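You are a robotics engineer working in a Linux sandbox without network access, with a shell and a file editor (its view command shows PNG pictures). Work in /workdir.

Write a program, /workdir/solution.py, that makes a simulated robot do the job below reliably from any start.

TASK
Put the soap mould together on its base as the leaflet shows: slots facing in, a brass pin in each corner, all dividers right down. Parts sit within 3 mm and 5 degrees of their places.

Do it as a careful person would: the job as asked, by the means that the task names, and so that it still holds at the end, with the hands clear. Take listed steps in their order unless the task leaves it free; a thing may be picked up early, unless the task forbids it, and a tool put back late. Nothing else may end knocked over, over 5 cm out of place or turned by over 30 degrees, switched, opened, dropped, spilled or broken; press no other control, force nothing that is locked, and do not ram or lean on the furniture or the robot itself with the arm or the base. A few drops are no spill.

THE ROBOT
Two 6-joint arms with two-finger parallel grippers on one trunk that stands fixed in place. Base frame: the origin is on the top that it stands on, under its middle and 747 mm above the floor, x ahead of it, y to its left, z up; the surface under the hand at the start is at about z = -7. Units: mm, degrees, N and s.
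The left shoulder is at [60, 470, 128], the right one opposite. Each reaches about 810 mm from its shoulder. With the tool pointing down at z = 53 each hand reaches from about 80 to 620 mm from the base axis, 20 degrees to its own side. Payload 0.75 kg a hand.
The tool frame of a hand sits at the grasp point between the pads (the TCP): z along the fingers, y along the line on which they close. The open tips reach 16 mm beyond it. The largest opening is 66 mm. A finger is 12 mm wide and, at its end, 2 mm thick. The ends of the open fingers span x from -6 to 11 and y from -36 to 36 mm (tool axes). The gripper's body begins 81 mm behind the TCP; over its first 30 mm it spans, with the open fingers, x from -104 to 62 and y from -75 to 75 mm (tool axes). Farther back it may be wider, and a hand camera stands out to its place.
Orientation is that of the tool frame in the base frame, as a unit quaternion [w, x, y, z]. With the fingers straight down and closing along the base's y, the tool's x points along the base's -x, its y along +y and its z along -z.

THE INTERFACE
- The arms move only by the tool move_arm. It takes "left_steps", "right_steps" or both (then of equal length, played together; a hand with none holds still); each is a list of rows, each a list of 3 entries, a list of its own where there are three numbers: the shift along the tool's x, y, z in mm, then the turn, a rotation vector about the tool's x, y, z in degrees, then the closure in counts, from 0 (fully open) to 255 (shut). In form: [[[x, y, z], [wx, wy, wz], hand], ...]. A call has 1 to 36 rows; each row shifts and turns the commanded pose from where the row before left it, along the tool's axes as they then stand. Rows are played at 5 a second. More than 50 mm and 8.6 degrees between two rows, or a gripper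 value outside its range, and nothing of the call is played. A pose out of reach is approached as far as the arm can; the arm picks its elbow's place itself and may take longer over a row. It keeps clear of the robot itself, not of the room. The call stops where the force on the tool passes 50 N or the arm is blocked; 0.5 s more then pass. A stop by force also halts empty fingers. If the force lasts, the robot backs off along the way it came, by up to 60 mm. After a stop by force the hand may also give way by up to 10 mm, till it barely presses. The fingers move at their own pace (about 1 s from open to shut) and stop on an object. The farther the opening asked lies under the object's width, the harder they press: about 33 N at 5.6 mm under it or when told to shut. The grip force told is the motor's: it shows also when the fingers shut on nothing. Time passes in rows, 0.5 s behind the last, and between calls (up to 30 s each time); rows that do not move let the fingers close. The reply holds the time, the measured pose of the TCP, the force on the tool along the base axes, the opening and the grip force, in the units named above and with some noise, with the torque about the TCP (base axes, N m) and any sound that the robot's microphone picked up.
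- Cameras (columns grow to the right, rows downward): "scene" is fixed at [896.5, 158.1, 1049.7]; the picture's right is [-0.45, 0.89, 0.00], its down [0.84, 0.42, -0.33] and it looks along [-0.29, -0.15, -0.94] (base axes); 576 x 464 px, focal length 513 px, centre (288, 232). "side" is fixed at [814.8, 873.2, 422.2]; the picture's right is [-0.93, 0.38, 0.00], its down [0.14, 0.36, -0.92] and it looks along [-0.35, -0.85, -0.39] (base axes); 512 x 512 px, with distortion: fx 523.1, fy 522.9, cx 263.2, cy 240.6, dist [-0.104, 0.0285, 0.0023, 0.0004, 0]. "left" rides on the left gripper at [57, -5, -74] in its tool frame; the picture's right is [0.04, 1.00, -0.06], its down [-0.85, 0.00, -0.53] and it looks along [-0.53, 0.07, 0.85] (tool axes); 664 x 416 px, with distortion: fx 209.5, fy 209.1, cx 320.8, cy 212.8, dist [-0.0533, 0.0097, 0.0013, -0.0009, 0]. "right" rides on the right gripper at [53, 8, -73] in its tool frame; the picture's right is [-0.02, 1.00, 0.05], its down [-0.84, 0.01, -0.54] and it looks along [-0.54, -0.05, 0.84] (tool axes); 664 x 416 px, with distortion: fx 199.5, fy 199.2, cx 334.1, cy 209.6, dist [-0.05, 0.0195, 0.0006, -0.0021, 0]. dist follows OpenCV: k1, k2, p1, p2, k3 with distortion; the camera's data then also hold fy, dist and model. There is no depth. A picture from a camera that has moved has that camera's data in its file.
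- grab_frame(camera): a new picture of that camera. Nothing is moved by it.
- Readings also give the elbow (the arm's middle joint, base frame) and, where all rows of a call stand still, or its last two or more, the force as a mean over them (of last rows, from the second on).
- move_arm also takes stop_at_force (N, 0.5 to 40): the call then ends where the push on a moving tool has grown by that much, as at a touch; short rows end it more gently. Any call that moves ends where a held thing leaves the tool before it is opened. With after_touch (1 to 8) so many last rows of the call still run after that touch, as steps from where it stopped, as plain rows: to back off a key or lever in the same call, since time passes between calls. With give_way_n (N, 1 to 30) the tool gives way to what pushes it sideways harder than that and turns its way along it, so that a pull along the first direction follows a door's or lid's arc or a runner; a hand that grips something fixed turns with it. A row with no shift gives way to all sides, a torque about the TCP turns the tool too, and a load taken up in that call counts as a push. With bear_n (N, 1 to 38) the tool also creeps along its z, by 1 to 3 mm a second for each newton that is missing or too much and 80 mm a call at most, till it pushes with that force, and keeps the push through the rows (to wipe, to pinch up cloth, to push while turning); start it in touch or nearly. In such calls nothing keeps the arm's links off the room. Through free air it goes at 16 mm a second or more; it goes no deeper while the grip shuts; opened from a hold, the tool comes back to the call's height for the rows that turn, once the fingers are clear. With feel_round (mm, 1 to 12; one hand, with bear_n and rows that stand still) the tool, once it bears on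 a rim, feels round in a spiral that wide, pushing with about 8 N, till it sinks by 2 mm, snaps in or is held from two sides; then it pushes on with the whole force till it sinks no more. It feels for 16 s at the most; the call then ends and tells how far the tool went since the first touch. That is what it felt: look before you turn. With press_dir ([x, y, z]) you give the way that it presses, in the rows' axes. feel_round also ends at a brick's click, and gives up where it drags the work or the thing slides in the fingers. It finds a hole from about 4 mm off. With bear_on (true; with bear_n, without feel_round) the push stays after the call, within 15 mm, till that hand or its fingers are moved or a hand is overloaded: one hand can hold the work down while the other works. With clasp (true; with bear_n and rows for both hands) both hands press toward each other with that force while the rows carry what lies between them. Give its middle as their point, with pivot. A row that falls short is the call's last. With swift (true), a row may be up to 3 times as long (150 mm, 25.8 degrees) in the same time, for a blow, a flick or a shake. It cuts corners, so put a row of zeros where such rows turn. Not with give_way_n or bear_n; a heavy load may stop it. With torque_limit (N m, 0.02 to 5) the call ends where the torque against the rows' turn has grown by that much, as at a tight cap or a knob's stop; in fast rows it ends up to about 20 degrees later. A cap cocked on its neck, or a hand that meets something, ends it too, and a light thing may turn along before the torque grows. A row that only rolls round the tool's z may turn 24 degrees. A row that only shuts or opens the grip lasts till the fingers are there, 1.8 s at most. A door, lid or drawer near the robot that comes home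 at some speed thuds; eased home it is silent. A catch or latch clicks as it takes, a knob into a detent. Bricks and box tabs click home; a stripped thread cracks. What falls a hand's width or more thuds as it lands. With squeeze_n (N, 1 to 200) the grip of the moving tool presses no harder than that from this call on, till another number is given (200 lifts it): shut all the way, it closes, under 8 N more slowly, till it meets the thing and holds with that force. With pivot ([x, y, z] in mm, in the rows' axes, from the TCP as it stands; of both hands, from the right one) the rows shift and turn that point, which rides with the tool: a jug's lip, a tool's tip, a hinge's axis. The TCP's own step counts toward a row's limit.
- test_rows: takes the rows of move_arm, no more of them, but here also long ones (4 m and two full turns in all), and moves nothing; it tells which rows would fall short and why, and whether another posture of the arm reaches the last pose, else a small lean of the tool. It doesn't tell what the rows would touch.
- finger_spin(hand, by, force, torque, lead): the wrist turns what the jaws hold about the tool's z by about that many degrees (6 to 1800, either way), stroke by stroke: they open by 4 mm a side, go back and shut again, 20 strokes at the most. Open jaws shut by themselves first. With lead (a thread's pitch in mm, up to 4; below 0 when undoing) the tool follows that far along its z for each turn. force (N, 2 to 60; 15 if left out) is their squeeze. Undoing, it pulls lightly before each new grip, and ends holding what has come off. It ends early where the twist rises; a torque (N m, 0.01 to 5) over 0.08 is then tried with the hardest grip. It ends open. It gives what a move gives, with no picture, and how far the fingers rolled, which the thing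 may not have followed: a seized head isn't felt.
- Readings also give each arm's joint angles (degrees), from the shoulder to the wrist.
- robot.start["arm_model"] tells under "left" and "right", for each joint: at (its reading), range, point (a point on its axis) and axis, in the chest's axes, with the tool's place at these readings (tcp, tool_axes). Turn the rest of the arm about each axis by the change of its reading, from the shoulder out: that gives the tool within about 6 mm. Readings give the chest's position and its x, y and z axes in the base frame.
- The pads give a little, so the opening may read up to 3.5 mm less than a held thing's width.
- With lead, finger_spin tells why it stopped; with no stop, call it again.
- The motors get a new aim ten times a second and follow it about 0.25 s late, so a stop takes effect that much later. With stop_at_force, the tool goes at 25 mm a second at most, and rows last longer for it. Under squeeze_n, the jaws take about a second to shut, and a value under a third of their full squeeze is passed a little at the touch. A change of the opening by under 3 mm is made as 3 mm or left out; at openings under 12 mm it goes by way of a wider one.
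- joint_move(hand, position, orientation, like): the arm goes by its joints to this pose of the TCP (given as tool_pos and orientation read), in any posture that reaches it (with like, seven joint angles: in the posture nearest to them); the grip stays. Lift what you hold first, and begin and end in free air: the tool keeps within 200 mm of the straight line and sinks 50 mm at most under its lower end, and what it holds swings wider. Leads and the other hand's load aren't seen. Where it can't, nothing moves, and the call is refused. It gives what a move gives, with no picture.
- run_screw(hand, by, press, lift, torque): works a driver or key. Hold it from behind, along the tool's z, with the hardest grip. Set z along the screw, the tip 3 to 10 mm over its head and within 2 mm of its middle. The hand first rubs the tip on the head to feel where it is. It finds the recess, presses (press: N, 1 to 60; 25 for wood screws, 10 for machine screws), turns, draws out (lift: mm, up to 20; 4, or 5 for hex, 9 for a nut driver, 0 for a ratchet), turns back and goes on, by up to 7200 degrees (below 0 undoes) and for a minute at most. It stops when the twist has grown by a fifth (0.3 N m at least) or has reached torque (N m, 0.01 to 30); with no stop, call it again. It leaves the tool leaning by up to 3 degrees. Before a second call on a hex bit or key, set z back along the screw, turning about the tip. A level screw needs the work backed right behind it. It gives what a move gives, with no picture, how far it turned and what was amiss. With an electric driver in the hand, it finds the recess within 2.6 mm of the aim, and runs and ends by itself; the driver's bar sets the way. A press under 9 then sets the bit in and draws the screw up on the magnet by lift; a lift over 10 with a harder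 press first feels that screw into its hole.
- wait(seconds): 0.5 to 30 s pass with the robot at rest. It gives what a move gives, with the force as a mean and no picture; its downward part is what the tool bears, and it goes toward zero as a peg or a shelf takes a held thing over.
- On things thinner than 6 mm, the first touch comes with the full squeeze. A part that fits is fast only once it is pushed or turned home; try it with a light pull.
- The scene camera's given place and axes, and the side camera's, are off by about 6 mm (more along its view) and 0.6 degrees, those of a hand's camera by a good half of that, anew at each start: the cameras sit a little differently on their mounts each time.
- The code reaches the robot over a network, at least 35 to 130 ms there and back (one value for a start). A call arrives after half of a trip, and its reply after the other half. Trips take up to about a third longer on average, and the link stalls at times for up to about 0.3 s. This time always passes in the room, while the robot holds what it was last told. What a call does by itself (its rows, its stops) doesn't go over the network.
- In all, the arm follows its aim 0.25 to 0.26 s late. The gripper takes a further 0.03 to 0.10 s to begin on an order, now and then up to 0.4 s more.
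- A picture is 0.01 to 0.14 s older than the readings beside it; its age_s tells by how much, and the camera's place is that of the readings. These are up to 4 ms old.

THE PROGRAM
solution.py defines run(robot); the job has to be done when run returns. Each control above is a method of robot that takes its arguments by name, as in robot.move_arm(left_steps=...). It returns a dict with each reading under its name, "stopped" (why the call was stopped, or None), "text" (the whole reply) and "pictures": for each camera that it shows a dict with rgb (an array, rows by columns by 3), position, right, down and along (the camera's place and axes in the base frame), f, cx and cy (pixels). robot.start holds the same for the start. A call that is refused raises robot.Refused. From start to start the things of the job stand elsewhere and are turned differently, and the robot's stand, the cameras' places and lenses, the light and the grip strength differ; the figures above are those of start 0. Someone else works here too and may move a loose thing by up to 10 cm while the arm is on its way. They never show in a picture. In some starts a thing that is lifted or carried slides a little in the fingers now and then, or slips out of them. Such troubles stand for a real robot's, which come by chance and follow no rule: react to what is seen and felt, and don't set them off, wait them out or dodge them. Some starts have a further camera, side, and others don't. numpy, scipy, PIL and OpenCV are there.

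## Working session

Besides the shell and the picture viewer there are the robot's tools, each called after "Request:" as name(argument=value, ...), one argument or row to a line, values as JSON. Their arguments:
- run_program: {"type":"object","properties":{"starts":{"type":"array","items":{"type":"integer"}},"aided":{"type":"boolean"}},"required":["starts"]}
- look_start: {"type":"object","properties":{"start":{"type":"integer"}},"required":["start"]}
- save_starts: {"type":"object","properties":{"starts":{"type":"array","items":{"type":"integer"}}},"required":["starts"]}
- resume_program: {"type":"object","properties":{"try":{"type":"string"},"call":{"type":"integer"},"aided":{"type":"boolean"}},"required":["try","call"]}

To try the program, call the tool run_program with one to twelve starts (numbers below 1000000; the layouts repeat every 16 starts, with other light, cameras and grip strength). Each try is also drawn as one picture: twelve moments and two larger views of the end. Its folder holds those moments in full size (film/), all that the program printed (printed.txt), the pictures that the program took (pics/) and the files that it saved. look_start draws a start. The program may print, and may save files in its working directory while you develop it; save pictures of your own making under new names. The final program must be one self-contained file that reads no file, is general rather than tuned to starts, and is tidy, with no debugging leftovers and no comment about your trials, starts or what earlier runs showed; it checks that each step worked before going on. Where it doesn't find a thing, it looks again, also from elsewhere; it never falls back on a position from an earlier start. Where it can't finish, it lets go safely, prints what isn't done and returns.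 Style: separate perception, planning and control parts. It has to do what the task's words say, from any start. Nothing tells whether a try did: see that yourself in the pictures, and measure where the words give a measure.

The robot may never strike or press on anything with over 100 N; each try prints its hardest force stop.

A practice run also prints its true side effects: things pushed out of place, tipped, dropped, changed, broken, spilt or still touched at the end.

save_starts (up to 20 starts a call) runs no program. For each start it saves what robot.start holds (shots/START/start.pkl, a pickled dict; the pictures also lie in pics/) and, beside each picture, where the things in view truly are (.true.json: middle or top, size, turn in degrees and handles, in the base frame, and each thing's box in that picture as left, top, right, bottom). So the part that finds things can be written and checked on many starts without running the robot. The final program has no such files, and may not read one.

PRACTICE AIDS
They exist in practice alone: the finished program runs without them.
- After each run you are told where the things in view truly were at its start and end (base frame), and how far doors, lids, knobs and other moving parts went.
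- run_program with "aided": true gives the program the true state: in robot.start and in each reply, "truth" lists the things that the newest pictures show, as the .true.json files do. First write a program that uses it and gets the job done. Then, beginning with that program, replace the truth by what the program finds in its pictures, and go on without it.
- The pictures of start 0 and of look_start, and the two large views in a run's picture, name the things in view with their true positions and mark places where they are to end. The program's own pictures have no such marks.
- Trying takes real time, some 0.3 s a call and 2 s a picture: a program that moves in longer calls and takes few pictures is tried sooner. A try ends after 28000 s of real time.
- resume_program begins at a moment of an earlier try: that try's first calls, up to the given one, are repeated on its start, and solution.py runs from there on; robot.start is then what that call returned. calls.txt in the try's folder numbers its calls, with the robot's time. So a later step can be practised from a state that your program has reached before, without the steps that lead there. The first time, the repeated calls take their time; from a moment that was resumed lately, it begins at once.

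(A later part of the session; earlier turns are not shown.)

```bash
cd /workdir && cat src/h_control2.py src/i_skills.py
```

```text
# Half the length of what has to fit between two guides, and how far the part is slid to and fro to get it in.
CLOSE_FIT = {SHORT_WALL: (65.6, 2.1, 1.3), LONG_DIVIDER: (116.2, 0.5, 0.5), CROSS_DIVIDER: (69.4, 0.8, 0.8)}
# Heights over the seat, and how far outward a wall keeps there to pass the liner and the other walls.
OUTWARD = {LONG_WALL: ((1, 3), (0.5, 1.6)), SHORT_WALL: ((1, 3, 10, 17), (0.5, 1.6, 1.6, 4))}
FEELING = np.array([(0, 0), (0, 0), (0, 1.4), (0, -1.4), (0, 0), (1.4, 0), (-1.4, 0), (1.6, 1.6),
                    (0, 0), (-1.6, -1.6), (-1.6, 1.6), (1.6, -1.6)])
ROCKING = np.array([(0, 0), (0, -1), (1, 0), (0, 1), (-1, 0), (0, -1), (0, 1), (0, 0)])


def rocking_push(force, axes):
    """Forces that bear down while they sway to all sides, and end in a light push."""
    forces = np.c_[ROCKING * (1.5 + force / 5), [-force] * (len(ROCKING) - 1) + [-3]]
    return np.repeat(forces, 2, 0) @ axes[:3, :3].T


class Insertion:
    """Takes one held part into its seat: lined up by sight, and lowered by feel."""

    def __init__(self, arm, seat, watch):
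        self.arm, self.seat, self.watch = arm, seat, watch
        self.part, self.height = arm.load, ENTRY[seat.kind] * seat.world.scale
        self.bias, self.lead, self.held = np.zeros(2), np.zeros(2), self.part.local
        self.arrival = self.tool(shift(0, -8 * (seat.kind == SHORT_WALL), self.height + 14))

    @property
    def level(self):
        return self.seat.relative(self.part)[2, 3]

    def goal(self, offset):
        """The part's pose at an offset from its seat. Near the mouth it goes by the guides."""
        middle = self.seat.mating_pose() if offset[2, 3] > self.height - 15 else self.seat.pose
        outward = np.interp(offset[2, 3], *OUTWARD[self.seat.kind]) if self.seat.kind in WALLS else 0
        return middle @ shift(y=-outward) @ offset

    def tool(self, offset):
        return self.goal(offset) @ inverse(self.part.local)

    def stray(self, offset):
        """Where the two ends of the part's foot are, seen from where they should be."""
        feet = self.seat.ends * (1, 0, 0)
        return apply(inverse(self.goal(offset)) @ self.part.pose, feet) - feet

    def is_at(self, offset, tolerance):
        return length(self.stray(offset) * (1, 1, 0.35)).max() < tolerance

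    def look(self, arrived=False):
        self.arm.check_load()
        self.watch(in_seat(self.part) if self.level < self.height / 3 else in_grip(self.arm, 1.3), arrived)

    def line_up(self, offset):
        self.bias = np.zeros(2)
        for _ in range(4):
            if angle_between(self.held[:3, 2], self.part.local[:3, 2]) > 12:
                raise Trouble(f'the {self.part.kind} has turned in the fingers')
            for _ in range(4):
                if not self.is_at(offset, 0.8):
                    self.arm.slide(self.tool(offset), 6)
            self.look()
            if self.is_at(offset, 1.2):
                return
        if not self.is_at(offset, 4):
            raise Trouble(f'the {self.part.kind} cannot be lined up')

    def step(self, offset, pace=2.5):
        """A short move that may end in touch, aimed off by how the last ones strayed."""
        self.arm.slide(self.tool(shift(*self.bias) @ offset), pace, False)
        self.bias = 0.7 * self.bias - 0.55 * self.stray(offset).mean(0)[:2].clip(-2, 2)

    def lower(self, aside, bottom, patience):
        """Goes down in short steps; tells whether the part kept up to within so many mm."""
        for level in np.linspace(self.level, bottom, max(0, int((self.level - bottom) / 6)) + 2)[1:]:
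            self.step(shift(*aside, level), 4)
            if self.level > level + patience:
                return False
        return True

    def enter(self, aside, end):
        """One try at getting the part into its seat, a close fit with one end first; tells whether it is in."""
        x, y = aside + self.lead
        if self.seat.kind in CLOSE_FIT:
            half, back, forth = CLOSE_FIT[self.seat.kind]
            tilt = turn('y', end * np.degrees(3.2 / half))
            back, x = x / 2 - back * end, x / 2 + forth * end
            self.line_up(shift(back, y, self.height + 7) @ tilt)
            self.step(shift(back, y, self.height) @ tilt)
            for _ in range(2):
                if not self.is_at(shift(x, y, self.height) @ tilt, 1.0):
                    self.step(shift(x, y, self.height) @ tilt)
        else:
            self.line_up(shift(x, y, self.height + 4))
        self.step(shift(x, y, self.height - 4))
        self.lead = (self.lead - 0.6 * self.stray(shift(*aside, self.level)).mean(0)[:2]).clip(-2, 2)
        depth = max(self.height - 13, -2)
        if not self.lower(aside / 2, depth, 5) and depth > 0:
            return False
        self.look()
        beside, above, _ = self.seat.misfit(self.part)
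        return beside < 7 and above < max(depth + 6.5, 12)

    def astray(self):
        """How far the worse end of a divider is to one side of its slot, and which end that is."""
        ends = self.stray(shift(z=self.level))[:, 1] * (self.seat.kind in DIVIDERS)
        return max(zip(ends, (-1, 1)), key=lambda end: abs(end[0]))

    def ease(self, count):
        """Draws a caught part up a little. A divider is also swept across, for an end beside its slot to find it."""
        offset = shift(z=self.level + 7 + count)
        if self.seat.kind in DIVIDERS:
            aside, end = self.astray()
            sweep = (2 + count) * (-np.sign(aside) if count % 2 or abs(aside) > 2 else (-1) ** (count // 2))
            offset = offset @ shift(y=sweep) @ turn('z', 25 * sweep * end / SLABS[self.seat.kind][0])
        self.arm.slide(self.tool(offset), 3, False)
        self.bias = np.zeros(2)
        self.step(shift(z=self.level))
        self.look()

    def work_down(self):
        """Lowers an entered part, easing it wherever it catches; tells whether it got near the bottom.

        A divider that catches may be wedging the walls apart, so at first it is rather entered anew.
        """
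        near, divider = 9 if self.seat.kind in WALLS else 6, self.seat.kind in DIVIDERS
        for count, aside in enumerate(FEELING[:1 if divider and self.seat.tries < 3 else 7] * (not divider)):
            if count:
                self.ease(count)
            if self.level > max(self.height - 3, near):
                return False
            if self.lower(aside, -3, 4.5 + count) or (self.level < near and abs(self.astray()[0]) < 2 + count / 4):
                return True
        return False

    def scrape(self):
        """Slides a wall that stands on the rim or on the liner across into its groove."""
        for force in (3, 4, 5):
            above, inward = self.seat.misfit(self.part).above, self.seat.relative(self.part)[1, 3]
            if above > 2.2:
                push = self.seat.pose[:3, :3] @ (0, force if above - inward > ENTRY[LONG_WALL] else -force, -2)
                self.arm.press(np.outer([0.5, 0.8, 1, 1, 1, 0.4], push))
                self.look()

    def press_home(self):
        """Presses harder and harder; tells whether the part went down."""
        for force in (4, 9, 16):
            self.arm.press(rocking_push(force, self.seat.pose))
            self.look()
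            if self.seat.misfit(self.part).above < 1 + force / 16:
                return True
            if self.seat.kind in WALLS:
                self.scrape()
        return self.seat.misfit(self.part).above < (2.5 if self.seat.kind in WALLS else 7)

    def run(self):
        self.look(True)
        for end in (1, -1, 1, -1):
            aside = FEELING[self.seat.tries % len(FEELING)]
            self.seat.tries += 1
            self.arm.tries += 1
            if self.enter(aside, end) and self.work_down() and self.press_home():
                return
            self.arm.rise(max(self.height + 8 - self.level, 3))
            self.look()
        raise Trouble(f'the {self.part.kind} does not go in')

class Hands:
    """What the two arms can do together."""

    def __init__(self, world, arms, eyes):
        self.world, self.arms, self.eyes = world, arms, eyes

    def other(self, arm):
        return self.arms[1 - self.arms.index(arm)]

    def terrain(self):
        return surroundings(self.world, *[arm.load for arm in self.arms])

    def route(self, arm, goal, terrain=None):
        other = self.other(arm)
        return route(arm, goal, terrain or self.terrain(), loaded_balls(other, other.joints))

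    def go(self, arm, goal, terrain=None):
        arm.travel(self.route(arm, goal, terrain)[0])
        if arm.load is not None:
            arm.check_load()

    def park(self, arm, terrain=None):
        goal = arm.linkage.tool(raised(arm, arm.linkage.joints(parked(arm)), self.world.table + 110))
        if arm.miss(goal) > 40:
            self.go(arm, goal, terrain)

    def neighbours(self, part):
        near = [body for body in self.world.of_kind(*SLABS) if length(body.centre - part.centre) < 150]
        return [body for body in self.world.stands + near if body is not part]

    def pick(self, arm, part, grasp):
        def look(spread, arrived=False):
            seen = self.eyes.watch([arm], self.neighbours(part), at_rest(part, spread), arrived=arrived)
            part.confirm(seen.subject, 0.3 if arrived else 0.2)

        def over(height):
            tool = part.pose @ grasp.poses
            return move(height * unit(UP - tool[2, 1] * tool[:3, 1])) @ tool

        self.park(self.other(arm))
        arm.opening = opening_for(grasp.widths, 30)
        self.go(arm, shift(z=35) @ over(0))
        look(2.5, True)
        part.failed_picks.append(over(0))
        arm.opening = opening_for(grasp.widths, SLACK[part.kind])
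        arm.settle(over(18 if part.kind == PIN else 26))
        look(1)
        arm.settle(over(15 if part.kind == PIN else 24))
        tips = apply(over(0), fingertip_shape(round(arm.opening)).corners)
        grounded = surroundings(self.world, part).headroom(tips, 0) < 2
        arm.slide(over(-1.2 * grounded), 6, False)
        if arm.miss(over(0)) > 1.5 and not grounded:
            arm.slide(over(0), 6, False)
        if arm.miss(over(0)) > 6:
            raise Trouble(f'something is in the way of the {part.kind}')
        arm.take(part, grasp)
        arm.rise(60)
        arm.check_load()
        part.failed_picks.pop()
        self.eyes.watch([arm], [part], in_grip(arm))

    def hand_over(self, giver, taker, meeting, grasp):
        part = giver.load

        def look(arrived=False):
            giver.check_load()
            part.confirm(self.eyes.watch([giver, taker], [part], in_grip(giver, 1.5), arrived=arrived).subject, 0.15)

        self.park(taker)
        self.go(giver, meeting @ inverse(part.local))
        taker.opening = opening_for(grasp.widths, 22)
        self.go(taker, part.pose @ backed_off(grasp.poses))
        look(True)
        taker.settle(part.pose @ backed_off(grasp.poses, 28), 1.5)
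        look()
        taker.settle(part.pose @ grasp.poses, 1.2)
        giver.check_load()
        held = inverse(part.local)
        taker.take(part, grasp)
        part.given_up.append((giver, held))
        giver.let_go(18)
        giver.slide(giver.tool.pose @ inverse(held) @ backed_off(held), 12)
        self.park(giver)
        self.eyes.watch([taker], [part], in_grip(taker))

    def post_watcher(self, worker, seat, bearing=0):
        """Brings the free hand to where it sees the work; gives the hands that can look."""
        watcher, terrain = self.other(worker), self.terrain()
        watcher.opening = FULL_OPENING
        for tool in lookouts(watcher, worker, seat, terrain, bearing)[:12]:
            corners, room = self.route(watcher, tool, terrain)
            if room > 20:
                watcher.travel(corners)
                return [worker, watcher]
        return [worker]

    def watch_mould(self, arms, seat, subject, arrived=False):
        mould = [body for body in self.world.mould if body is not subject.node]
        others = [in_place(guide) for guide in seat.guides] + [on_table(self.world.base, 0.6, 0.2)]
        seen = self.eyes.watch(arms, mould, subject, others, arrived)
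        self.world.base.confirm(seen.anchors, 0.4 if arrived else 0.3)
        subject.node.confirm(seen.subject, 0.15)
        if seat.kind not in DIVIDERS:
            for guide in seat.guides:
                guide.occupant.confirm(standing(seen.outlines, guide.occupant), 0.31)

    def insert(self, arm, seat):
        """Takes a held part right down into its seat while the other hand watches, and lets go."""
        part, onlookers = arm.load, []
        insertion = Insertion(arm, seat, partial(self.watch_mould, onlookers, seat))
        self.park(self.other(arm))
        self.go(arm, insertion.arrival)
        if seat.kind == PIN and arm.tries:
            self.watch_mould(self.post_watcher(arm, seat, 90), seat, in_grip(arm, WRENCHED), True)
        onlookers += self.post_watcher(arm, seat)
        insertion.run()
        arm.let_go()
        arm.rise(40)
        self.watch_mould(onlookers, seat, in_seat(part))
        if seat.occupant is part:
            part.ride_on(self.world.base)
        self.park(self.other(arm))

    def push_down(self, arm, seat, touch):
        """Presses a seated part home with the shut fingers."""
        part = seat.occupant
        self.park(self.other(arm))
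        arm.opening = 0
        self.go(arm, shift(z=25) @ part.pose @ touch)
        self.watch_mould([arm], seat, in_seat(part), True)
        arm.settle(shift(z=7) @ part.pose @ touch)
        arm.slide(shift(z=-3 - seat.misfit(part).above) @ part.pose @ touch, 2.5, False)
        arm.press(np.outer([4, 8, 12, 15, 15, 15, 8, 2], -UP))
        part.pose = shift(z=min(0, (arm.tool.pose - part.pose @ touch)[2, 3])) @ part.pose
        arm.rise(40)

    def put_down(self, arm, pose):
        part = arm.load
        self.go(arm, shift(z=30) @ pose @ inverse(part.local))
        self.eyes.watch([arm], self.world.stands, in_grip(arm), arrived=True)
        arm.settle(shift(z=6) @ pose @ inverse(part.local))
        arm.slide(shift(z=-2) @ pose @ inverse(part.local), 2, False)
        arm.relax()
        arm.let_go(14)
        part.pose = shift(z=pose[2, 3] - part.pose[2, 3]) @ part.pose
        arm.rise(45)
        part.confirm(self.eyes.watch([arm], self.world.stands, on_table(part, 1.5, 1, 0.5)).subject, 0.35)

    def drag_base(self, arm, grasp, poses):
        base = self.world.base
        steps = inverse(base.pose) @ poses

        def look(shift_spread, turn_spread):
            seen = self.eyes.watch([arm], self.world.stands, on_table(base, shift_spread, turn_spread))
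            base.confirm(seen.subject, 0.27)

        self.park(self.other(arm))
        arm.opening = 22 * self.world.scale
        self.go(arm, shift(z=30) @ base.pose @ grasp)
        look(3, 1)
        arm.settle(shift(z=11) @ base.pose @ grasp)
        arm.slide(shift(z=-2) @ base.pose @ grasp, 4, False)
        arm.grip(0)
        if arm.holds(10 * self.world.scale):
            held = inverse(base.pose) @ arm.tool.pose
            arm.haul(base.pose @ steps @ held)
            base.pose = base.pose @ steps[-1]
            base.pose = move((arm.tool.pose - base.pose @ held)[:3, 3] * (1, 1, 0)) @ base.pose
        arm.let_go(10)
        arm.rise(70)
        look(7, 4)
```

```bash
cd /workdir && cat src/f_world.py src/f_world2.py
```

```text
# ======================================================================================================
# Perception: what is where
# ======================================================================================================


class Trouble(Exception):
    """Something is not as it was expected to be."""


class Body(Node):
    """A thing on the table, with what has happened to it so far."""

    def __init__(self, kind, pose, shape):
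        super().__init__(kind, pose, shape)
        self.failed_picks, self.given_up, self.alarms, self.moves = [], [], 0, 0

    def confirm(self, evidence, needed):
        """Raises the alarm where the thing is hardly seen. Each alarm that proves false lowers the bar."""
        if evidence < needed * 0.6 ** self.alarms:
            self.alarms += 1
            raise Trouble(f'the {self.kind} is not seen where it should be')


Misfit = namedtuple('Misfit', 'beside above turned')
TOLERANCE = Misfit(3.0, 3.0, 5.0)
USUAL_TABLE = -6.0


class Seat:
    """The place of one part on the base."""

    def __init__(self, world, kind, place):
        self.world, self.kind, self.place = world, kind, place
        self.tries = self.repairs = 0

    @property
    def local(self):
        return move(np.multiply(self.place[:3], self.world.scale)) @ turn('z', self.place[3])

    @property
    def pose(self):
        return self.world.base.pose @ self.local

    @property
    def ends(self):
        """Two points at the far ends of the part, in its frame."""
        half = SLABS[self.kind][0] if self.kind in SLABS else 0
        return np.array([(-half, 0, 20), (half, 0, 20 if half else PIN_TOP)]) * self.world.scale

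    def relative(self, body):
        """A part's pose in the seat's frame, leaving out the turns that make no difference."""
        pose = inverse(self.pose) @ body.pose
        period = 360 if self.kind in WALLS else 180 if self.kind in DIVIDERS else 0.01
        return pose @ turn('z', wrap(heading(pose), period) - heading(pose))

    def misfit(self, body):
        """How far a part's worse end is beside and above its place, and how far the part is turned."""
        pose = self.relative(body)
        offsets = apply(pose, self.ends) - self.ends
        return Misfit(length(offsets[:, :2]).max(), offsets[:, 2].max(), length(to_twist(pose)[3:]))

    @property
    def occupant(self):
        """The part that has entered this seat, whether it is right down or not."""
        for body in self.world.of_kind(self.kind):
            beside, above, turned = self.misfit(body)
            if body.parent in (None, self.world.base) and beside < 6 and above < ENTRY[self.kind] - 3 and turned < 10:
                return body
        return None

    @property
    def faulty(self):
        """Whether the part in this seat is not right in its place."""
        return self.occupant is not None and np.greater(self.misfit(self.occupant), TOLERANCE).any()

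    @property
    def guides(self):
        return [seat for seat in self.world.seats if seat.kind == GUIDE[self.kind] and seat.occupant]

    def mating_pose(self):
        """The seat's pose, shifted along with the parts that guide into it."""
        guides = self.guides
        if not guides:
            return self.pose
        ends = self.ends * (1, 1, 0) + ENTRY[self.kind] * self.world.scale * UP
        moved = []
        for end in apply(self.pose, ends):
            guide = min(guides, key=lambda seat: length(seat.pose[:3, 3] - end))
            moved.append(apply(inverse(self.pose) @ guide.occupant.pose @ inverse(guide.pose), end))
        x, y, _ = moved[1] - moved[0]
        return self.pose @ shift(*np.mean(moved, 0)[:2]) @ turn('z', np.degrees(np.arctan2(y, x)))


class World:
    """All that is known about the things on the table."""

    def __init__(self):
        self.table, self.scale, self.shapes = USUAL_TABLE, 1.0, make_shapes(1.0)
        self.bodies = []
        self.seats = [Seat(self, kind, place) for kind, places in SEATS.items() for place in places]

    def add(self, kind, pose):
        self.bodies.append(Body(kind, pose, self.shapes[kind]))
        return self.bodies[-1]

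    def of_kind(self, *kinds):
        return [body for body in self.bodies if body.kind in kinds]

    @property
    def base(self):
        return self.of_kind(BASE)[0]

    @property
    def stands(self):
        return self.of_kind(BASE, WALL_BOARD, PIN_BOARD)

    @property
    def pin_stock(self):
        return apply(self.of_kind(PIN_BOARD)[0].pose, (70, 0, 0))

    @property
    def mould(self):
        return [self.base] + [part for seat in self.seats if (part := seat.occupant)]

    def outside(self, points):
        """How far points are beyond the stretch of the table that the robot, the base and the boards stand on."""
        known = np.vstack([apply(body.pose, body.shape.corners) for body in self.stands] + [SHOULDERS])
        planes = ConvexHull(known[:, :2]).equations
        return (points[..., :2] @ planes[:, :2].T + planes[:, 2]).max(-1)

    def free_seats(self, kind):
        return [seat for seat in self.seats if seat.kind == kind and not seat.occupant]

    def missing(self, kind):
        return (len(SEATS[kind]) if kind in SEATS else 1) - len(self.of_kind(kind))

    def loose(self, *kinds):
        mould = self.mould
        return [body for body in self.of_kind(*kinds) if body not in mould]

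    def resize(self, scale):
        self.scale, self.shapes = scale, make_shapes(scale)
        for body in self.bodies:
            body.shape = self.shapes[body.kind]

ARM_SPREAD = np.array([1.8, 1.8, 1.8, 0.4, 0.4, 0.4])
GRIP_SPREAD = np.array([1.5, 0.4, 1.5, 1.0, 2.5, 0.7])
WRENCHED = np.array([1.0, 1.5, 1.0, 6.0, 0.5, 8.0])
PLAY = np.array([0.6, 0.4, 0.15, 0.7, 0.08, 0.2])
SLIP_SPREAD = np.array([4.0, 0.4, 4.0, 1.0, 5.0, 0.7])
SLIPS = np.outer([0, 10, -10, 20, -20, 32, -32, 45, -45, 60, -60, 78, -78], [0, 0, 0, 0, 1, 0])
SHOVES = np.array([(x, y, 0, 0, 0, 0) for x in range(-80, 81, 40) for y in range(-80, 81, 40)])


def on_table(body, shift_spread, turn_spread, tilt_spread=0.01):
    """The freedom of a thing that rests on something level."""
    rise_spread = 0.01 + 0.4 * tilt_spread
    return Freedom(body, (shift_spread, shift_spread, rise_spread, tilt_spread, tilt_spread, turn_spread),
                   move(body.centre))


def at_rest(part, spread):
    return leaning(part, spread) or on_table(part, spread, spread * (2 if part.kind == PIN else 0.7), spread / 2)


def in_grip(arm, factor=1.0):
    return Freedom(arm.load, GRIP_SPREAD * factor, arm.tool.pose @ move(PAD))


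def in_place(seat):
    """The play that a part has about its seat."""
    part = seat.occupant
    freedom = Freedom(part, PLAY, part.pose)
    twist = to_twist(seat.relative(part))
    freedom.restart(part.local @ inverse(seat.relative(part)))
    freedom.set(twist.clip(-2 * PLAY, 2 * PLAY))
    return freedom


def in_seat(part):
    """The freedom of a part deep in its seat. Of a pin or divider mainly the top shows, but it is kept upright."""
    if part.kind in WALLS:
        return Freedom(part, (1, 0.7, 1.5, 1, 1.5, 0.7))
    top, axis = move(apply(part.pose, 0.9 * part.shape.high * UP)), part.pose[:3, 2 if part.kind == PIN else 1]
    part.pose = top @ align(axis, UP if part.kind == PIN else unit(axis * (1, 1, 0))) @ inverse(top) @ part.pose
    spread = (1, 1, 1.5, 0.1, 0.1, 0.1) if part.kind == PIN else (1, 0.7, 1.5, 0.15, 1.5, 0.7)
    return Freedom(part, spread, top @ frame(part.pose[:3, :3]))


Sighting = namedtuple('Sighting', 'subject anchors outlines')


class Eyes:
    """Takes pictures and brings the world's model into line with them."""

    def __init__(self, robot, world, arms):
        self.robot, self.world, self.arms = robot, world, arms
        self.overhead = Node('camera', camera_pose(robot.start['pictures']['scene']))

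    def forget(self):
        """Drops all that has been made out so far."""
        self.world.table, self.world.bodies = USUAL_TABLE, []
        self.overhead.pose = camera_pose(self.robot.start['pictures']['scene'])
        for arm in self.arms:
            arm.calibrate(np.zeros(6), arm.given_mount)

    def picture(self, camera):
        return self.robot.grab_frame(camera=camera)['pictures'][camera]

    def scene(self):
        return View(self.picture('scene'), self.overhead)

    def of(self, arm):
        return HandView(self.picture(arm.side), arm)

    def outlines(self, views, wanted):
        return [Outline(view, self.world.bodies + [arm.tool for arm in self.arms if arm is not view.arm], wanted, 3)
                for view in views]

    def watch(self, arms, anchors, subject, others=(), arrived=False):
        """Places the hands by the anchors and fits the freedoms; gives the evidence for subject and anchors."""
        def fit():
            for widths in ((2.5, 1.8), (1.2, 0.9, 0.7)):
                drawn = self.outlines(views, anchors + [body])
                refine(drawn, [subject, *roots, *others], widths)
            return drawn

        body, views = subject.node, [self.of(arm) for arm in arms]
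        roots = [Freedom(arm.root, ARM_SPREAD * (1 if arrived else 0.4), arm.tool.pose) for arm in arms]
        if arrived:
            for outline, root in zip(self.outlines(views, anchors), roots):
                search([outline], root, 16)
                refine([outline], [root], (2, 1.5))
        search(self.outlines(views, [body]), subject, 20)
        outlines = fit()
        may_slip = body.parent in [arm.tool for arm in self.arms] and (body.kind != PIN or len(arms) > 1)
        if may_slip and evidence(outlines, body) < 0.42:
            slip = Freedom(body, SLIP_SPREAD, body.parent.pose @ move(PAD))
            relocate(lambda: self.outlines(views, [body]), slip, SLIPS)
            subject.restart(body.local)
            outlines = fit()
        anchored = [o.support()[np.isin(o.owner, [o.bodies.index(body) for body in anchors])] for o in outlines]
        return Sighting(evidence(outlines, body), np.concatenate(anchored + [[0]]).mean(), outlines)

    def register(self, view):
        """Places one picture's camera by the known things in it."""
        camera = Freedom(view.camera, ARM_SPREAD)
        refine([Outline(view, self.world.bodies, self.world.stands + self.world.of_kind(*SLABS))], [camera],
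               (3, 2, 1.5, 1))

    def find_leaflet(self, view):
        merit, pose = leaflet_pose(Scan(view, [arm.tool for arm in self.arms if arm is not view.arm]), self.world.table)
        if merit > 0.6:
            self.world.bodies = [body for body in self.world.bodies if body.kind != LEAFLET]
            self.world.add(LEAFLET, pose)

    def find_stands(self, view):
        """Looks for the leaflet, the base and the boards in one picture; tells whether all are known now."""
        world = self.world
        if not world.of_kind(LEAFLET):
            self.find_leaflet(view)
        if not world.of_kind(BASE):
            world.resize(rough_scale([view], world.table))
        for kind in (BASE, WALL_BOARD, PIN_BOARD):
            find([kind], [view], world)
        return all(map(world.of_kind, THICKNESS))

    def clarity(self, scene):
        """How well a picture bears out the base and each of the boards."""
        return np.array([evidence(self.outlines([scene], [stand]), stand) for stand in self.world.stands])

    def follow_stands(self, scene):
        """Finds the base and the boards anew; gives those that have been moved."""
        moved = []
        for stand in self.world.stands:
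            before, group = stand.centre, [body for body in self.world.bodies if body.follows(stand)]
            draw = partial(self.outlines, [scene], group)
            if evidence(draw(), stand) < 0.7:
                relocate(draw, on_table(stand, 18, 5), SHOVES)
            if length(stand.centre - before) > 5:
                stand.alarms = 0
                moved.append(stand)
        return moved

    def inspect(self, views, part, freedom=None):
        """Fits a part to new pictures and gives the evidence for it, which is full if none is near enough to tell."""
        rest = [body for body in self.world.bodies if body is not part]
        close = [view for view in best_views(views, rest, part, 5) if length(view.eye - part.centre) < 450]
        return examine(views, rest, part, freedom) if close else 1.0

    def review(self, views):
        """Checks the known parts against new pictures, forgets those that are gone and looks for what is missing."""
        seated = self.world.mould[1:]
        unfastened = seated if all(part.kind in WALLS for part in seated) else []
        for part in self.world.of_kind(*SEATS):
            if part.parent is None:
                gone = self.inspect(views, part) < 0.3
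            else:
                gone = part in unfastened and self.inspect(views, part, in_seat(part)) < 0.26
            if gone:
                self.world.bodies.remove(part)
        self.find_missing(views)
        for part in self.world.mould[1:]:
            part.ride_on(self.world.base)

    def find_missing(self, views):
        for thorough, kinds in itertools.product((False, True), (WALLS, DIVIDERS)):
            find(kinds, views, self.world, thorough)
        find([PIN], views, self.world)
```

```bash
cd /workdir && grep -n "def standing" -A14 src/*.py && cat dev/z_trace.py && cat dev/sum.sh
```

```text
src/e_finding.py:233:def standing(outlines, wall):
src/e_finding.py-234-    """The evidence that a wall's top is still there, which is full where little of it is in sight."""
src/e_finding.py-235-    points, support = edge_support(outlines, wall)
src/e_finding.py-236-    return np.r_[support[points[:, 2] > 35], np.ones(15)].mean()
src/e_finding.py-237-
src/e_finding.py-238-
src/e_finding.py-239-def relocate(draw, freedom, jumps):
src/e_finding.py-240-    """Fits a body anew from each of several starts, and leaves it where the evidence is clearly best."""
src/e_finding.py-241-    body = freedom.node
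src/e_finding.py-242-    home = best = body.local
src/e_finding.py-243-    most = evidence(draw(), body) + 0.1
src/e_finding.py-244-    for jump in jumps:
src/e_finding.py-245-        freedom.restart(home @ freedom.offset @ from_twist(jump) @ inverse(freedom.offset))
src/e_finding.py-246-        search(draw(), freedom)
src/e_finding.py-247-        outlines = draw()

import sys as _sys; _sys.path.insert(0,'/workdir/dev')
exec(open('/workdir/dev/trace_body.py').read())
for d in runs/$1_start*; do echo "== $d H=$(grep -c HAND_OVER $d/log.txt)"; grep -E 'TROUBLE|!!|REPAIR|PUSH_DOWN|failed|PUT_DOWN|SCRAPE|INSERT|Traceback' $d/log.txt | awk '/INSERT/{last=$0; next} {if(last){print last; last=""}; print}' | cut -c1-130; grep END $d/log.txt | cut -c1-260; done
```

```bash
cd /workdir && awk 'length > 120 {print FILENAME": "FNR": "$0}' src/*.py; cat ed.py; cat build.py
```

```text
src/b_models.py: 109:     return {LEAFLET: Shape(leaflet_solids()), PIN: PinShape(scale)} | {kind: Shape(s, scale) for kind, s in solids.items()}
src/g_planning.py: 87:     line, sides = underside(arm, joints), ARM_RADIUS * np.array([(0, 0, 0), (1, 0, 0), (-1, 0, 0), (0, 1, 0), (0, -1, 0)])
src/g_planning.py: 145:     return move(arm.linkage.shoulder) @ turn('z', np.array([-15, -55]) * arm.outward) @ shift(300, 0, 215) @ POINTING_DOWN
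src/g_planning2.py: 140:         tools = self.overshoot @ np.array([seat.pose for seat in seats])[:, None, None] @ self.turns[:, None] @ grasps.poses
src/g_planning2.py: 339:         crowding = terrain.crowding(transfer.overshoot @ seat.world.base.pose @ tools, grasps.widths[0], grasps.widths[0] + 8)
src/j_job.py: 42:             board = min(self.world.of_kind(WALL_BOARD, PIN_BOARD), key=lambda b: length(b.centre - arm.linkage.shoulder))
def sub(p,*pairs):
    s=open(p).read()
    for a,b in zip(pairs[::2],pairs[1::2]):
        assert s.count(a)==1,(p,a,s.count(a)); s=s.replace(a,b)
    open(p,'w').write(s)
def span(p,a,b,new):
    """replace from the start of a up to (not including) b; b=None: to the end"""
    s=open(p).read(); assert s.count(a)==1,(p,a,s.count(a)); i=s.index(a); j=len(s) if b is None else s.index(b,i+1)
    open(p,'w').write(s[:i]+new+s[j:])
import glob,sys
# build.py [extra files]: concatenates src/*.py (+ dev add-ons) into solution.py; lib.py always holds the plain program
plain='\n'.join(open(f).read() for f in sorted(glob.glob('/workdir/src/*.py')))
open('/workdir/dev/lib.py','w').write(plain)
open('/workdir/solution.py','w').write('\n'.join([plain]+[open(f).read() for f in sys.argv[1:]]))
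```

```bash
cd /workdir && cat dev/trace_body.py && sed -n 98,112p src/b_models.py && sed -n 82,92p src/g_planning.py && sed -n 140,147p src/g_planning.py && sed -n 134,146p src/g_planning2.py && sed -n 328,346p src/g_planning2.py
```

```text
# dev tracing: wraps the program's classes; writes log.txt, overlays oNNN.jpg and snapshots sNNN.pkl
import pickle,time,traceback,functools
np.set_printoptions(precision=1,suppress=True,linewidth=250,floatmode='fixed')
_S=dict(n=0,calls=0,clock=0,truth=None,job=None,seat=None,depth=0,outl=None); _LOG=open('log.txt','w')
def _f(v): return '['+' '.join(f'{x:.1f}' for x in np.ravel(v))+']'
def _log(*a): print(f"{_S['calls']:4d} {_S['clock']:5.0f}"+' '*_S['depth'],*[_f(x) if isinstance(x,(np.ndarray,tuple)) else f'{x:.2f}' if isinstance(x,(float,np.floating)) else x for x in a],file=_LOG,flush=True)
def _draw(o,sc=2):
    v=o.view; im=cv2.resize(v.rgb[...,::-1].astype(np.uint8),None,fx=sc,fy=sc,interpolation=cv2.INTER_CUBIC)
    if len(o):
        sp=o.support(); px,_=o.update()
        for p,s in zip(px,sp): cv2.circle(im,tuple(((p+.5)*sc*16-8).astype(int).tolist()),16,(0,255,0) if s>.5 else (255,0,255),-1,cv2.LINE_AA,4)
    return im
class _Robot:
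    def __init__(s,r): s.r=r; s.start=r.start; s.Refused=r.Refused
    def __getattr__(s,name):
        if name.startswith('__'): raise AttributeError(name)
        def call(**k):
            r=getattr(s.r,name)(**k); _S['calls']+=1; _S['clock']=r.get('clock',_S['clock'])
            if r.get('truth'): _S['truth']=r['truth']
            if name=='grab_frame': _S.setdefault('pics',[]).append(r['pictures'][k['camera']])
            else:
                odd=[l for l in r['text'].split('\n') if any(w in l.lower() for w in('sound','heard','thud','click','stopped','short'))]
                if odd: _log('!!',' | '.join(odd)[:300])
            return r
        return call
class _P(pickle.Pickler):
    def persistent_id(s,o):
        if isinstance(o,_Robot): return 'robot'
        if isinstance(o,Transfers): return 'transfers'
        if isinstance(o,Shape): return 'shape'
    def reducer_override(s,o):
        if isinstance(o,type) and globals().get(o.__name__) is o and o.__name__ in('Node','Body','Arm','World','Seat','Eyes','Hands','Job','Linkage','Grasps','Freedom'): return eval,(f"__import__('sys')._classes['{o.__name__}']",)
        return NotImplemented
class _U(pickle.Unpickler):
    def persistent_load(s,i): return _S.get('robot') if i=='robot' else None
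def _save(name,obj):
    try: _P(open(name,'wb')).dump(obj)
    except Exception as e: _log('save failed',repr(e))
def _restore(name):
    import sys; sys._classes=globals(); o=_U(open(name,'rb')).load(); job=o[0] if isinstance(o,tuple) else o; job.world.resize(job.world.scale)
    for a in job.arms: a.tool.shape=hand_shape(round(a.width)); a.__dict__.setdefault('tries',0)
    for b in job.world.bodies: b.__dict__.setdefault('given_up',[])
    return o
def _short(x):
    if isinstance(x,Arm): return x.side
    if isinstance(x,Seat): _S['seat']=x; return f'seat({x.kind} {x.place[0]:.0f},{x.place[1]:.0f})'
    if isinstance(x,Node): return f'{x.kind}@{_f(x.centre)}'
    if isinstance(x,Grasps): return f'g(pad{_f(apply(x.poses,PAD))} z{_f(x.poses[:3,2])} x{_f(x.poses[:3,0])} w{x.widths:.1f})'
    if isinstance(x,np.ndarray) and x.shape[-2:]==(4,4): x=x.reshape(-1,4,4)[-1]; return f'{_f(x[:3,3])}/{heading(x):.0f}/{angle_between(x[:3,2],UP):.0f}'
    if isinstance(x,np.ndarray): return _f(x)
    if isinstance(x,tuple) and hasattr(x,'cost'): return f'cost {x.cost:.1f}'
    return str(x)[:30] if isinstance(x,(str,int,float)) else ''
def _wrap(cls,name,after=None,before=None):
    if not hasattr(cls,name): return
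    f=getattr(cls,name)
    def g(self,*a,**k):
        if before: before(self,*a)
        _log(name.upper(),*map(_short,a)); _S['depth']+=1
        try: r=f(self,*a,**k)
        except Trouble as e:
            if not hasattr(e,'told'): e.told=1; _log('TROUBLE',e)
            raise
        finally: _S['depth']-=1
        if after: after(self,r,*a)
        return r
    setattr(cls,name,g)
_w0,_o0=Eyes.watch,Eyes.outlines
def _outl(self,*a): _S['outl']=r=_o0(self,*a); return r
def _watch(self,arms,anchors,subject,*a,**k):
    _S['n']+=1; n=_S['n']; _S['pics']=[]; l0=subject.node.local; _save(f's{n:03d}.pkl',(_S['job'],arms,anchors,subject,a,k,_S['calls'])); r=_w0(self,arms,anchors,subject,*a,**k)
    cv2.imwrite(f'o{n:03d}.jpg',np.hstack([_draw(o) for o in _S['outl']])); b=subject.node; s=_S['seat']
    rel=('rel',to_twist(s.relative(b))) if s is not None and s.kind==b.kind and length(s.relative(b)[:2,3])<15 else ()
    _log(f'o{n:03d}',f'ev {r[0]:.2f} {r[1]:.2f} d',to_twist(inverse(subject.offset)@inverse(l0)@b.local@subject.offset),'r',*[round(length((x.tool.pose-x.tool.local)[:3,3])) for x in arms],*rel); return r
Eyes.watch,Eyes.outlines=_watch,_outl
def _state(job,*a): _log('  known:',' '.join(f"{b.kind[0]}{b.kind.split()[-1][0]}({b.centre[0]:.0f},{b.centre[1]:.0f},{b.centre[2]:.0f};{angle_between(b.pose[:3,2],UP):.0f})" for b in job.world.bodies))
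def _sheet(self,r,views):
    _S['n']+=1; ims=[cv2.resize(_draw(Outline(v,self.world.bodies),1),(664,416)) for v in views[:1]+views[1:][-5:]]; ims+=[ims[0]*0]*(6-len(ims))
    cv2.imwrite(f"o{_S['n']:03d}.jpg",np.vstack([np.hstack(ims[:3]),np.hstack(ims[3:])])); _log(f"o{_S['n']:03d} missing",[k for k in SEATS if self.world.missing(k)])
def _fits(ss): return ' '.join(s.kind[0]+s.kind.split()[-1][0]+(_f(s.misfit(s.occupant)) if s.occupant else '-') for s in ss)
def _chk(job,*a): _save(f"job{_S['calls']}.pkl",job)
for _n in('pick','hand_over','insert','put_down','drag_base','push_down','nudge'): _wrap(Hands,_n)
_wrap(Hands,'post_watcher',lambda s,r,w,seat,*a:_log('  dist',[round(length((x.tool.pose@x.mount)[:3,3]-seat.pose[:3,3])) for x in r],'q',w.joints))
_wrap(Job,'survey',_state); _wrap(Job,'take_stock',_state,_chk); _wrap(Job,'fetch',None,_chk); _wrap(Job,'deliver',None,_chk); _wrap(Job,'pick'); _wrap(Job,'repair',None,_chk); _wrap(Job,'inspect',lambda j,r,ss:_log('  fit',_fits(ss)),_chk); _wrap(Eyes,'follow_stands',lambda e,r,v:_log('  moved',*map(_short,r),'ev',*[evidence(e.outlines([v],[b]),b) for b in e.world.stands])); _wrap(Job,'make_ready',lambda j,r:_log('  base',_short(j.world.base.pose)),_chk); _wrap(Eyes,'find_missing',_sheet)
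_wrap(BaseMover,'best_pose',lambda m,r:_log('  home',_short(m.home),'target',_short(r),m.costs(np.array([m.home,r]))))
_wrap(Arm,'take',lambda a,r,p,g:_log('  width',a.width,'inhand',to_twist(p.local@g.poses)))
_p0=Arm.press
def _press(self,f,*a,**k): z=self.tool.pose[:3,3]; _p0(self,f,*a,**k); _log('press',np.min(np.array(f)[:,2]),'moved',self.tool.pose[:3,3]-z)
Arm.press=_press
_wrap(Insertion,'scrape')
for _n in('enter','work_down','press_home'): _wrap(Insertion,_n,lambda s,r,*a:None if r else _log('  failed'),lambda s,*a:_S.update(ins=s))
_s0=Arm.slide
def _slide(self,pose,*a,**k):
    _s0(self,pose,*a,**k); i=_S.get('ins')
    if i is not None and i.part is self.load:
        I=inverse(i.seat.pose); g=to_twist(I@pose@i.part.local); t=to_twist(I@i.part.pose); _log('. aim',g[:3],'err',t-g)
Arm.slide=_slide
_f0=Arm.follow; _J=[]
def _follow(self,path,learning=.35):
    r0,w0,d0=self.reading,self.way,self.drift; _f0(self,path,learning); _J.append((self.side,_S['calls'],learning,len(path),self.load.kind if self.load else '',r0,w0,d0,np.array(path[-1])-self.offsets,self.way,self.command,self.reading))
Arm.follow=_follow
_fm=Eyes.find_missing
def _fm2(self,views):
    pickle.dump([dict(rgb=v.raw,f=v.focal[0],fy=v.focal[1],cx=v.middle[0]+.5,cy=v.middle[1]+.5,dist=v.lens,pose=v.camera.pose,blind=np.packbits(v.blind)) for v in views],open(f"views{_S['calls']}.pkl",'wb')); _save(f"before{_S['calls']}.pkl",_S['job']); _fm(self,views)
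Eyes.find_missing=_fm2
_v0=View.__init__
def _vi(self,p,c): _v0(self,p,c); self.raw=cv2.imencode('.png',np.asarray(p['rgb'],np.uint8))[1]
View.__init__=_vi
MOST_SETBACKS=4
_i0=Job.__init__
def _init(self,robot):
    _S['job']=self
    if not robot.start.get('clock',0): _i0(self,robot)
    else:
        name=open('/workdir/dev/resume.txt').read().strip(); o=_restore(name); self.__dict__.update((o[0] if isinstance(o,tuple) else o).__dict__); self.transfers={k:Transfers(k,self.world,self.arms) for k in SEATS}
        _S['calls']=int(name.split('job')[-1][:-4]); Job.survey=lambda s:None
Job.__init__=_init
_run0=run
def run(robot):
    t=time.process_time(); _S['robot']=_Robot(robot)
    try: _run0(_S['robot'])
    except Exception: _log(traceback.format_exc()); print('CRASH',traceback.format_exc()[-300:])
    w=_S['job'].world; pickle.dump(_J,open('joints.pkl','wb'))
    if w.of_kind(BASE): _log('END cpu',round(time.process_time()-t),_fits(w.seats))
        PIN_BOARD: [box((-125, 125), (-95, 95), (-10.5, 0), BLUE), box((82, 108), (-90, 90), (0, 28.5), BLUE)]
        + [hole(x, y, 28.5) for x, y, _ in PIN_STOCK]
        + [box((x + 3 * k, x + 8 * k), (y - 6, y + 6), (0, 14), BLUE)
           for x, y, k in itertools.product((-100, -55, -10, 35), (-47, 47), (1, -1))],
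        LONG_WALL: wall_solids(112.7, 129, SLOTS, (0, LUG_TOP)),
        SHORT_WALL: wall_solids(65.6, 82, [0], (LUG_TOP + 1, WALL_TOP)),
        LONG_DIVIDER: [box((-116.2, 116.2), (-2, 2), (0, 19.5), WHITE)]
        + comb(116.2, SLOTS, (-2, 2), (19.5, 40.7), 4.3, WHITE),
        CROSS_DIVIDER: [box((k * 2.9, k * 69.4), (-2, 2), (0, 20), WHITE) for k in (1, -1)]
        + [box((-69.4, 69.4), (-2, 2), (20, 40.5), WHITE), prism(tab, 'y', -2, 2, WHITE)],
    }
    return {LEAFLET: Shape(leaflet_solids()), PIN: PinShape(scale)} | {kind: Shape(s, scale) for kind, s in solids.items()}


FULL_OPENING = 66.0
def swept_points(arm, joints):
    """Points on the arm, its hand and what it holds."""
    points = [p[::3] for p in hand_points(FULL_OPENING)] + [hand_points(0)[0][::9]]
    if arm.load is not None:
        points.append(apply(arm.load.local, arm.load.shape.edge_points[0][::8]))
    line, sides = underside(arm, joints), ARM_RADIUS * np.array([(0, 0, 0), (1, 0, 0), (-1, 0, 0), (0, 1, 0), (0, -1, 0)])
    return np.concatenate([apply(arm.linkage.tool(joints), np.vstack(points)), *(line + side for side in sides)], -2)


def raised(arm, joints, level):
    """The posture with hand and load above a level, drawn in as far as the arm's length requires."""
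    return move(arm.linkage.shoulder) @ turn('z', 35 * arm.outward) @ shift(260, 0, 70) @ POINTING_DOWN


def overlooks(arm):
    """Poses high over the table, for looking before anything on it is known."""
    return move(arm.linkage.shoulder) @ turn('z', np.array([-15, -55]) * arm.outward) @ shift(300, 0, 215) @ POINTING_DOWN


        askew = np.abs(90 - angle_between(tools[..., :3, 1], UP))
        costs = approach_costs(arm, tools, self.grasps.widths, SLACK[self.kind], terrain, 35)
        return costs + self.grasps.costs + (slant / 80) ** 2 + (askew / 35) ** 2

    def seat_costs(self, arm, grasps, seats, terrain):
        """For each seat, symmetry and grasp, the cost of putting the part in."""
        tools = self.overshoot @ np.array([seat.pose for seat in seats])[:, None, None] @ self.turns[:, None] @ grasps.poses
        able = np.isfinite(grasps.seating)
        costs = np.full(tools.shape[:3], np.inf)
        costs[..., able] = approach_costs(arm, tools[:, :, able], grasps.widths[able], 8, terrain, self.lift)
        return 1.5 * costs + grasps.seating

    def to_go(self, final):
    def holding_costs(self, transfer):
        parts = self.world.loose(transfer.kind)
        costs = [transfer.to_hold(part, surroundings(self.world, *parts)) for part in parts]
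        return np.min(costs + [np.full((2, len(transfer.grasps.poses)), 6)], 0)

    @staticmethod
    def seat_options(transfer, seat, holding, terrain):
        """The tool poses, in the base's frame, that fill a seat, their costs for each arm, and the lift."""
        able = np.isfinite(transfer.grasps.seating)
        grasps, turns = transfer.grasps[able], transfer.turns[::3 if seat.kind == PIN else 1]
        tools = seat.local @ turns[:, None] @ grasps.poses
        crowding = terrain.crowding(transfer.overshoot @ seat.world.base.pose @ tools, grasps.widths[0], grasps.widths[0] + 8)
        costs = 1.5 * crowding + grasps.seating + holding[:, None, able]
        return tools[np.isfinite(crowding)], costs[:, np.isfinite(crowding)], transfer.lift

    def seat_costs(self, poses):
        """For each free seat and each pose of the base, the cost of filling the seat."""
        return np.reshape([[(1.5 * reach(arm, poses[:, None] @ tools, lift, self.terrain) + cost).min(
            1, initial=self.OUT_OF_REACH) for arm, cost in zip(self.arms, costs)]
```

```bash
cd /workdir && grep -v ' \. aim' runs/025_start62/log.txt | grep -n -B12 -A6 'TROUBLE' | cut -c1-220 | head -60
```

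```text
189- 408   811 DELIVER left
190- 408   811  INSERT left seat(pin -121,74)
191- 410   818   POST_WATCHER left seat(pin -121,74)
192- 411   824     dist [176, 236] q [-46.2 50.0 38.5 4.7 43.6 -5.5]
193- 413   824   o075 ev 0.61 0.64 d [0.0 -0.0 0.4 0.1 0.7 0.3] r 3 2 rel [-2.0 -4.4 67.0 -0.7 -0.2 -0.0]
194- 413   824   ENTER [0.0 0.0] 1
195- 419   830    o076 ev 0.53 0.60 d [0.2 0.0 -0.9 0.3 -1.2 0.2] r 4 2 rel [0.5 1.4 57.1 1.2 0.5 -0.0]
196- 425   836    o077 ev 0.61 0.63 d [0.0 0.1 -0.5 0.3 -0.9 0.1] r 3 2 rel [-0.3 -0.3 39.1 0.6 0.1 0.0]
197- 425   836   WORK_DOWN
198- 433   848   PRESS_HOME
199- 434   852    press -4.00 moved [-0.5 -0.4 -0.4]
200- 436   852    o078 ev 0.47 0.56 d [-0.3 -0.5 -2.3 -0.0 -0.0 0.0] r 1 1 rel [-1.1 3.4 -2.0 0.3 0.2 0.0]
201: 436   852    TROUBLE the short wall is not seen where it should be
202- 438   857 TAKE_STOCK
203- 441   869  FOLLOW_STANDS 
204- 441   869    moved ev 0.77 0.93 0.74
205- 449   898  FIND_MISSING 
206- 449   898  o079 missing []
207- 449   898   known: bb(434,-11,12;0) wb(601,-283,-2;0) pb(287,203,12;0) lw(455,-79,45;0) lw(414,56,45;0) sw(545,22,46;0) sw(325,-44,46;0) ld(600,-283,24;0) cd(251,163,33;0) cd(307,211,33;0) cd(279,197,33;0) cd(220,15
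```

```bash
cd /workdir && python dev/ov.py 025_start62 77 78; ls -la v/*.png v/*.jpg 2>/dev/null | sort -k6,8 | tail -3; cat dev/ov.py
```

```text
-rw-r--r-- 1 agent agent  589678 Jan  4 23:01 v/b.png
-rw-r--r-- 1 agent agent  345562 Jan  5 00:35 v/a.jpg
-rw-r--r-- 1 agent agent 1525920 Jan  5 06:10 v/a.png
# python dev/ov.py run n n n : stack of overlays
import sys
from PIL import Image
fs=[f'/workdir/runs/{sys.argv[1]}/o{int(n):03d}.jpg' for n in sys.argv[2:]]
ims=[Image.open(f) for f in fs]
W=max(i.size[0] for i in ims);H=sum(i.size[1] for i in ims)
m=Image.new('RGB',(W,H));y=0
for i in ims: m.paste(i,(0,y));y+=i.size[1]
m.thumbnail((1500,1600));m.save('/workdir/v/a.png')
```

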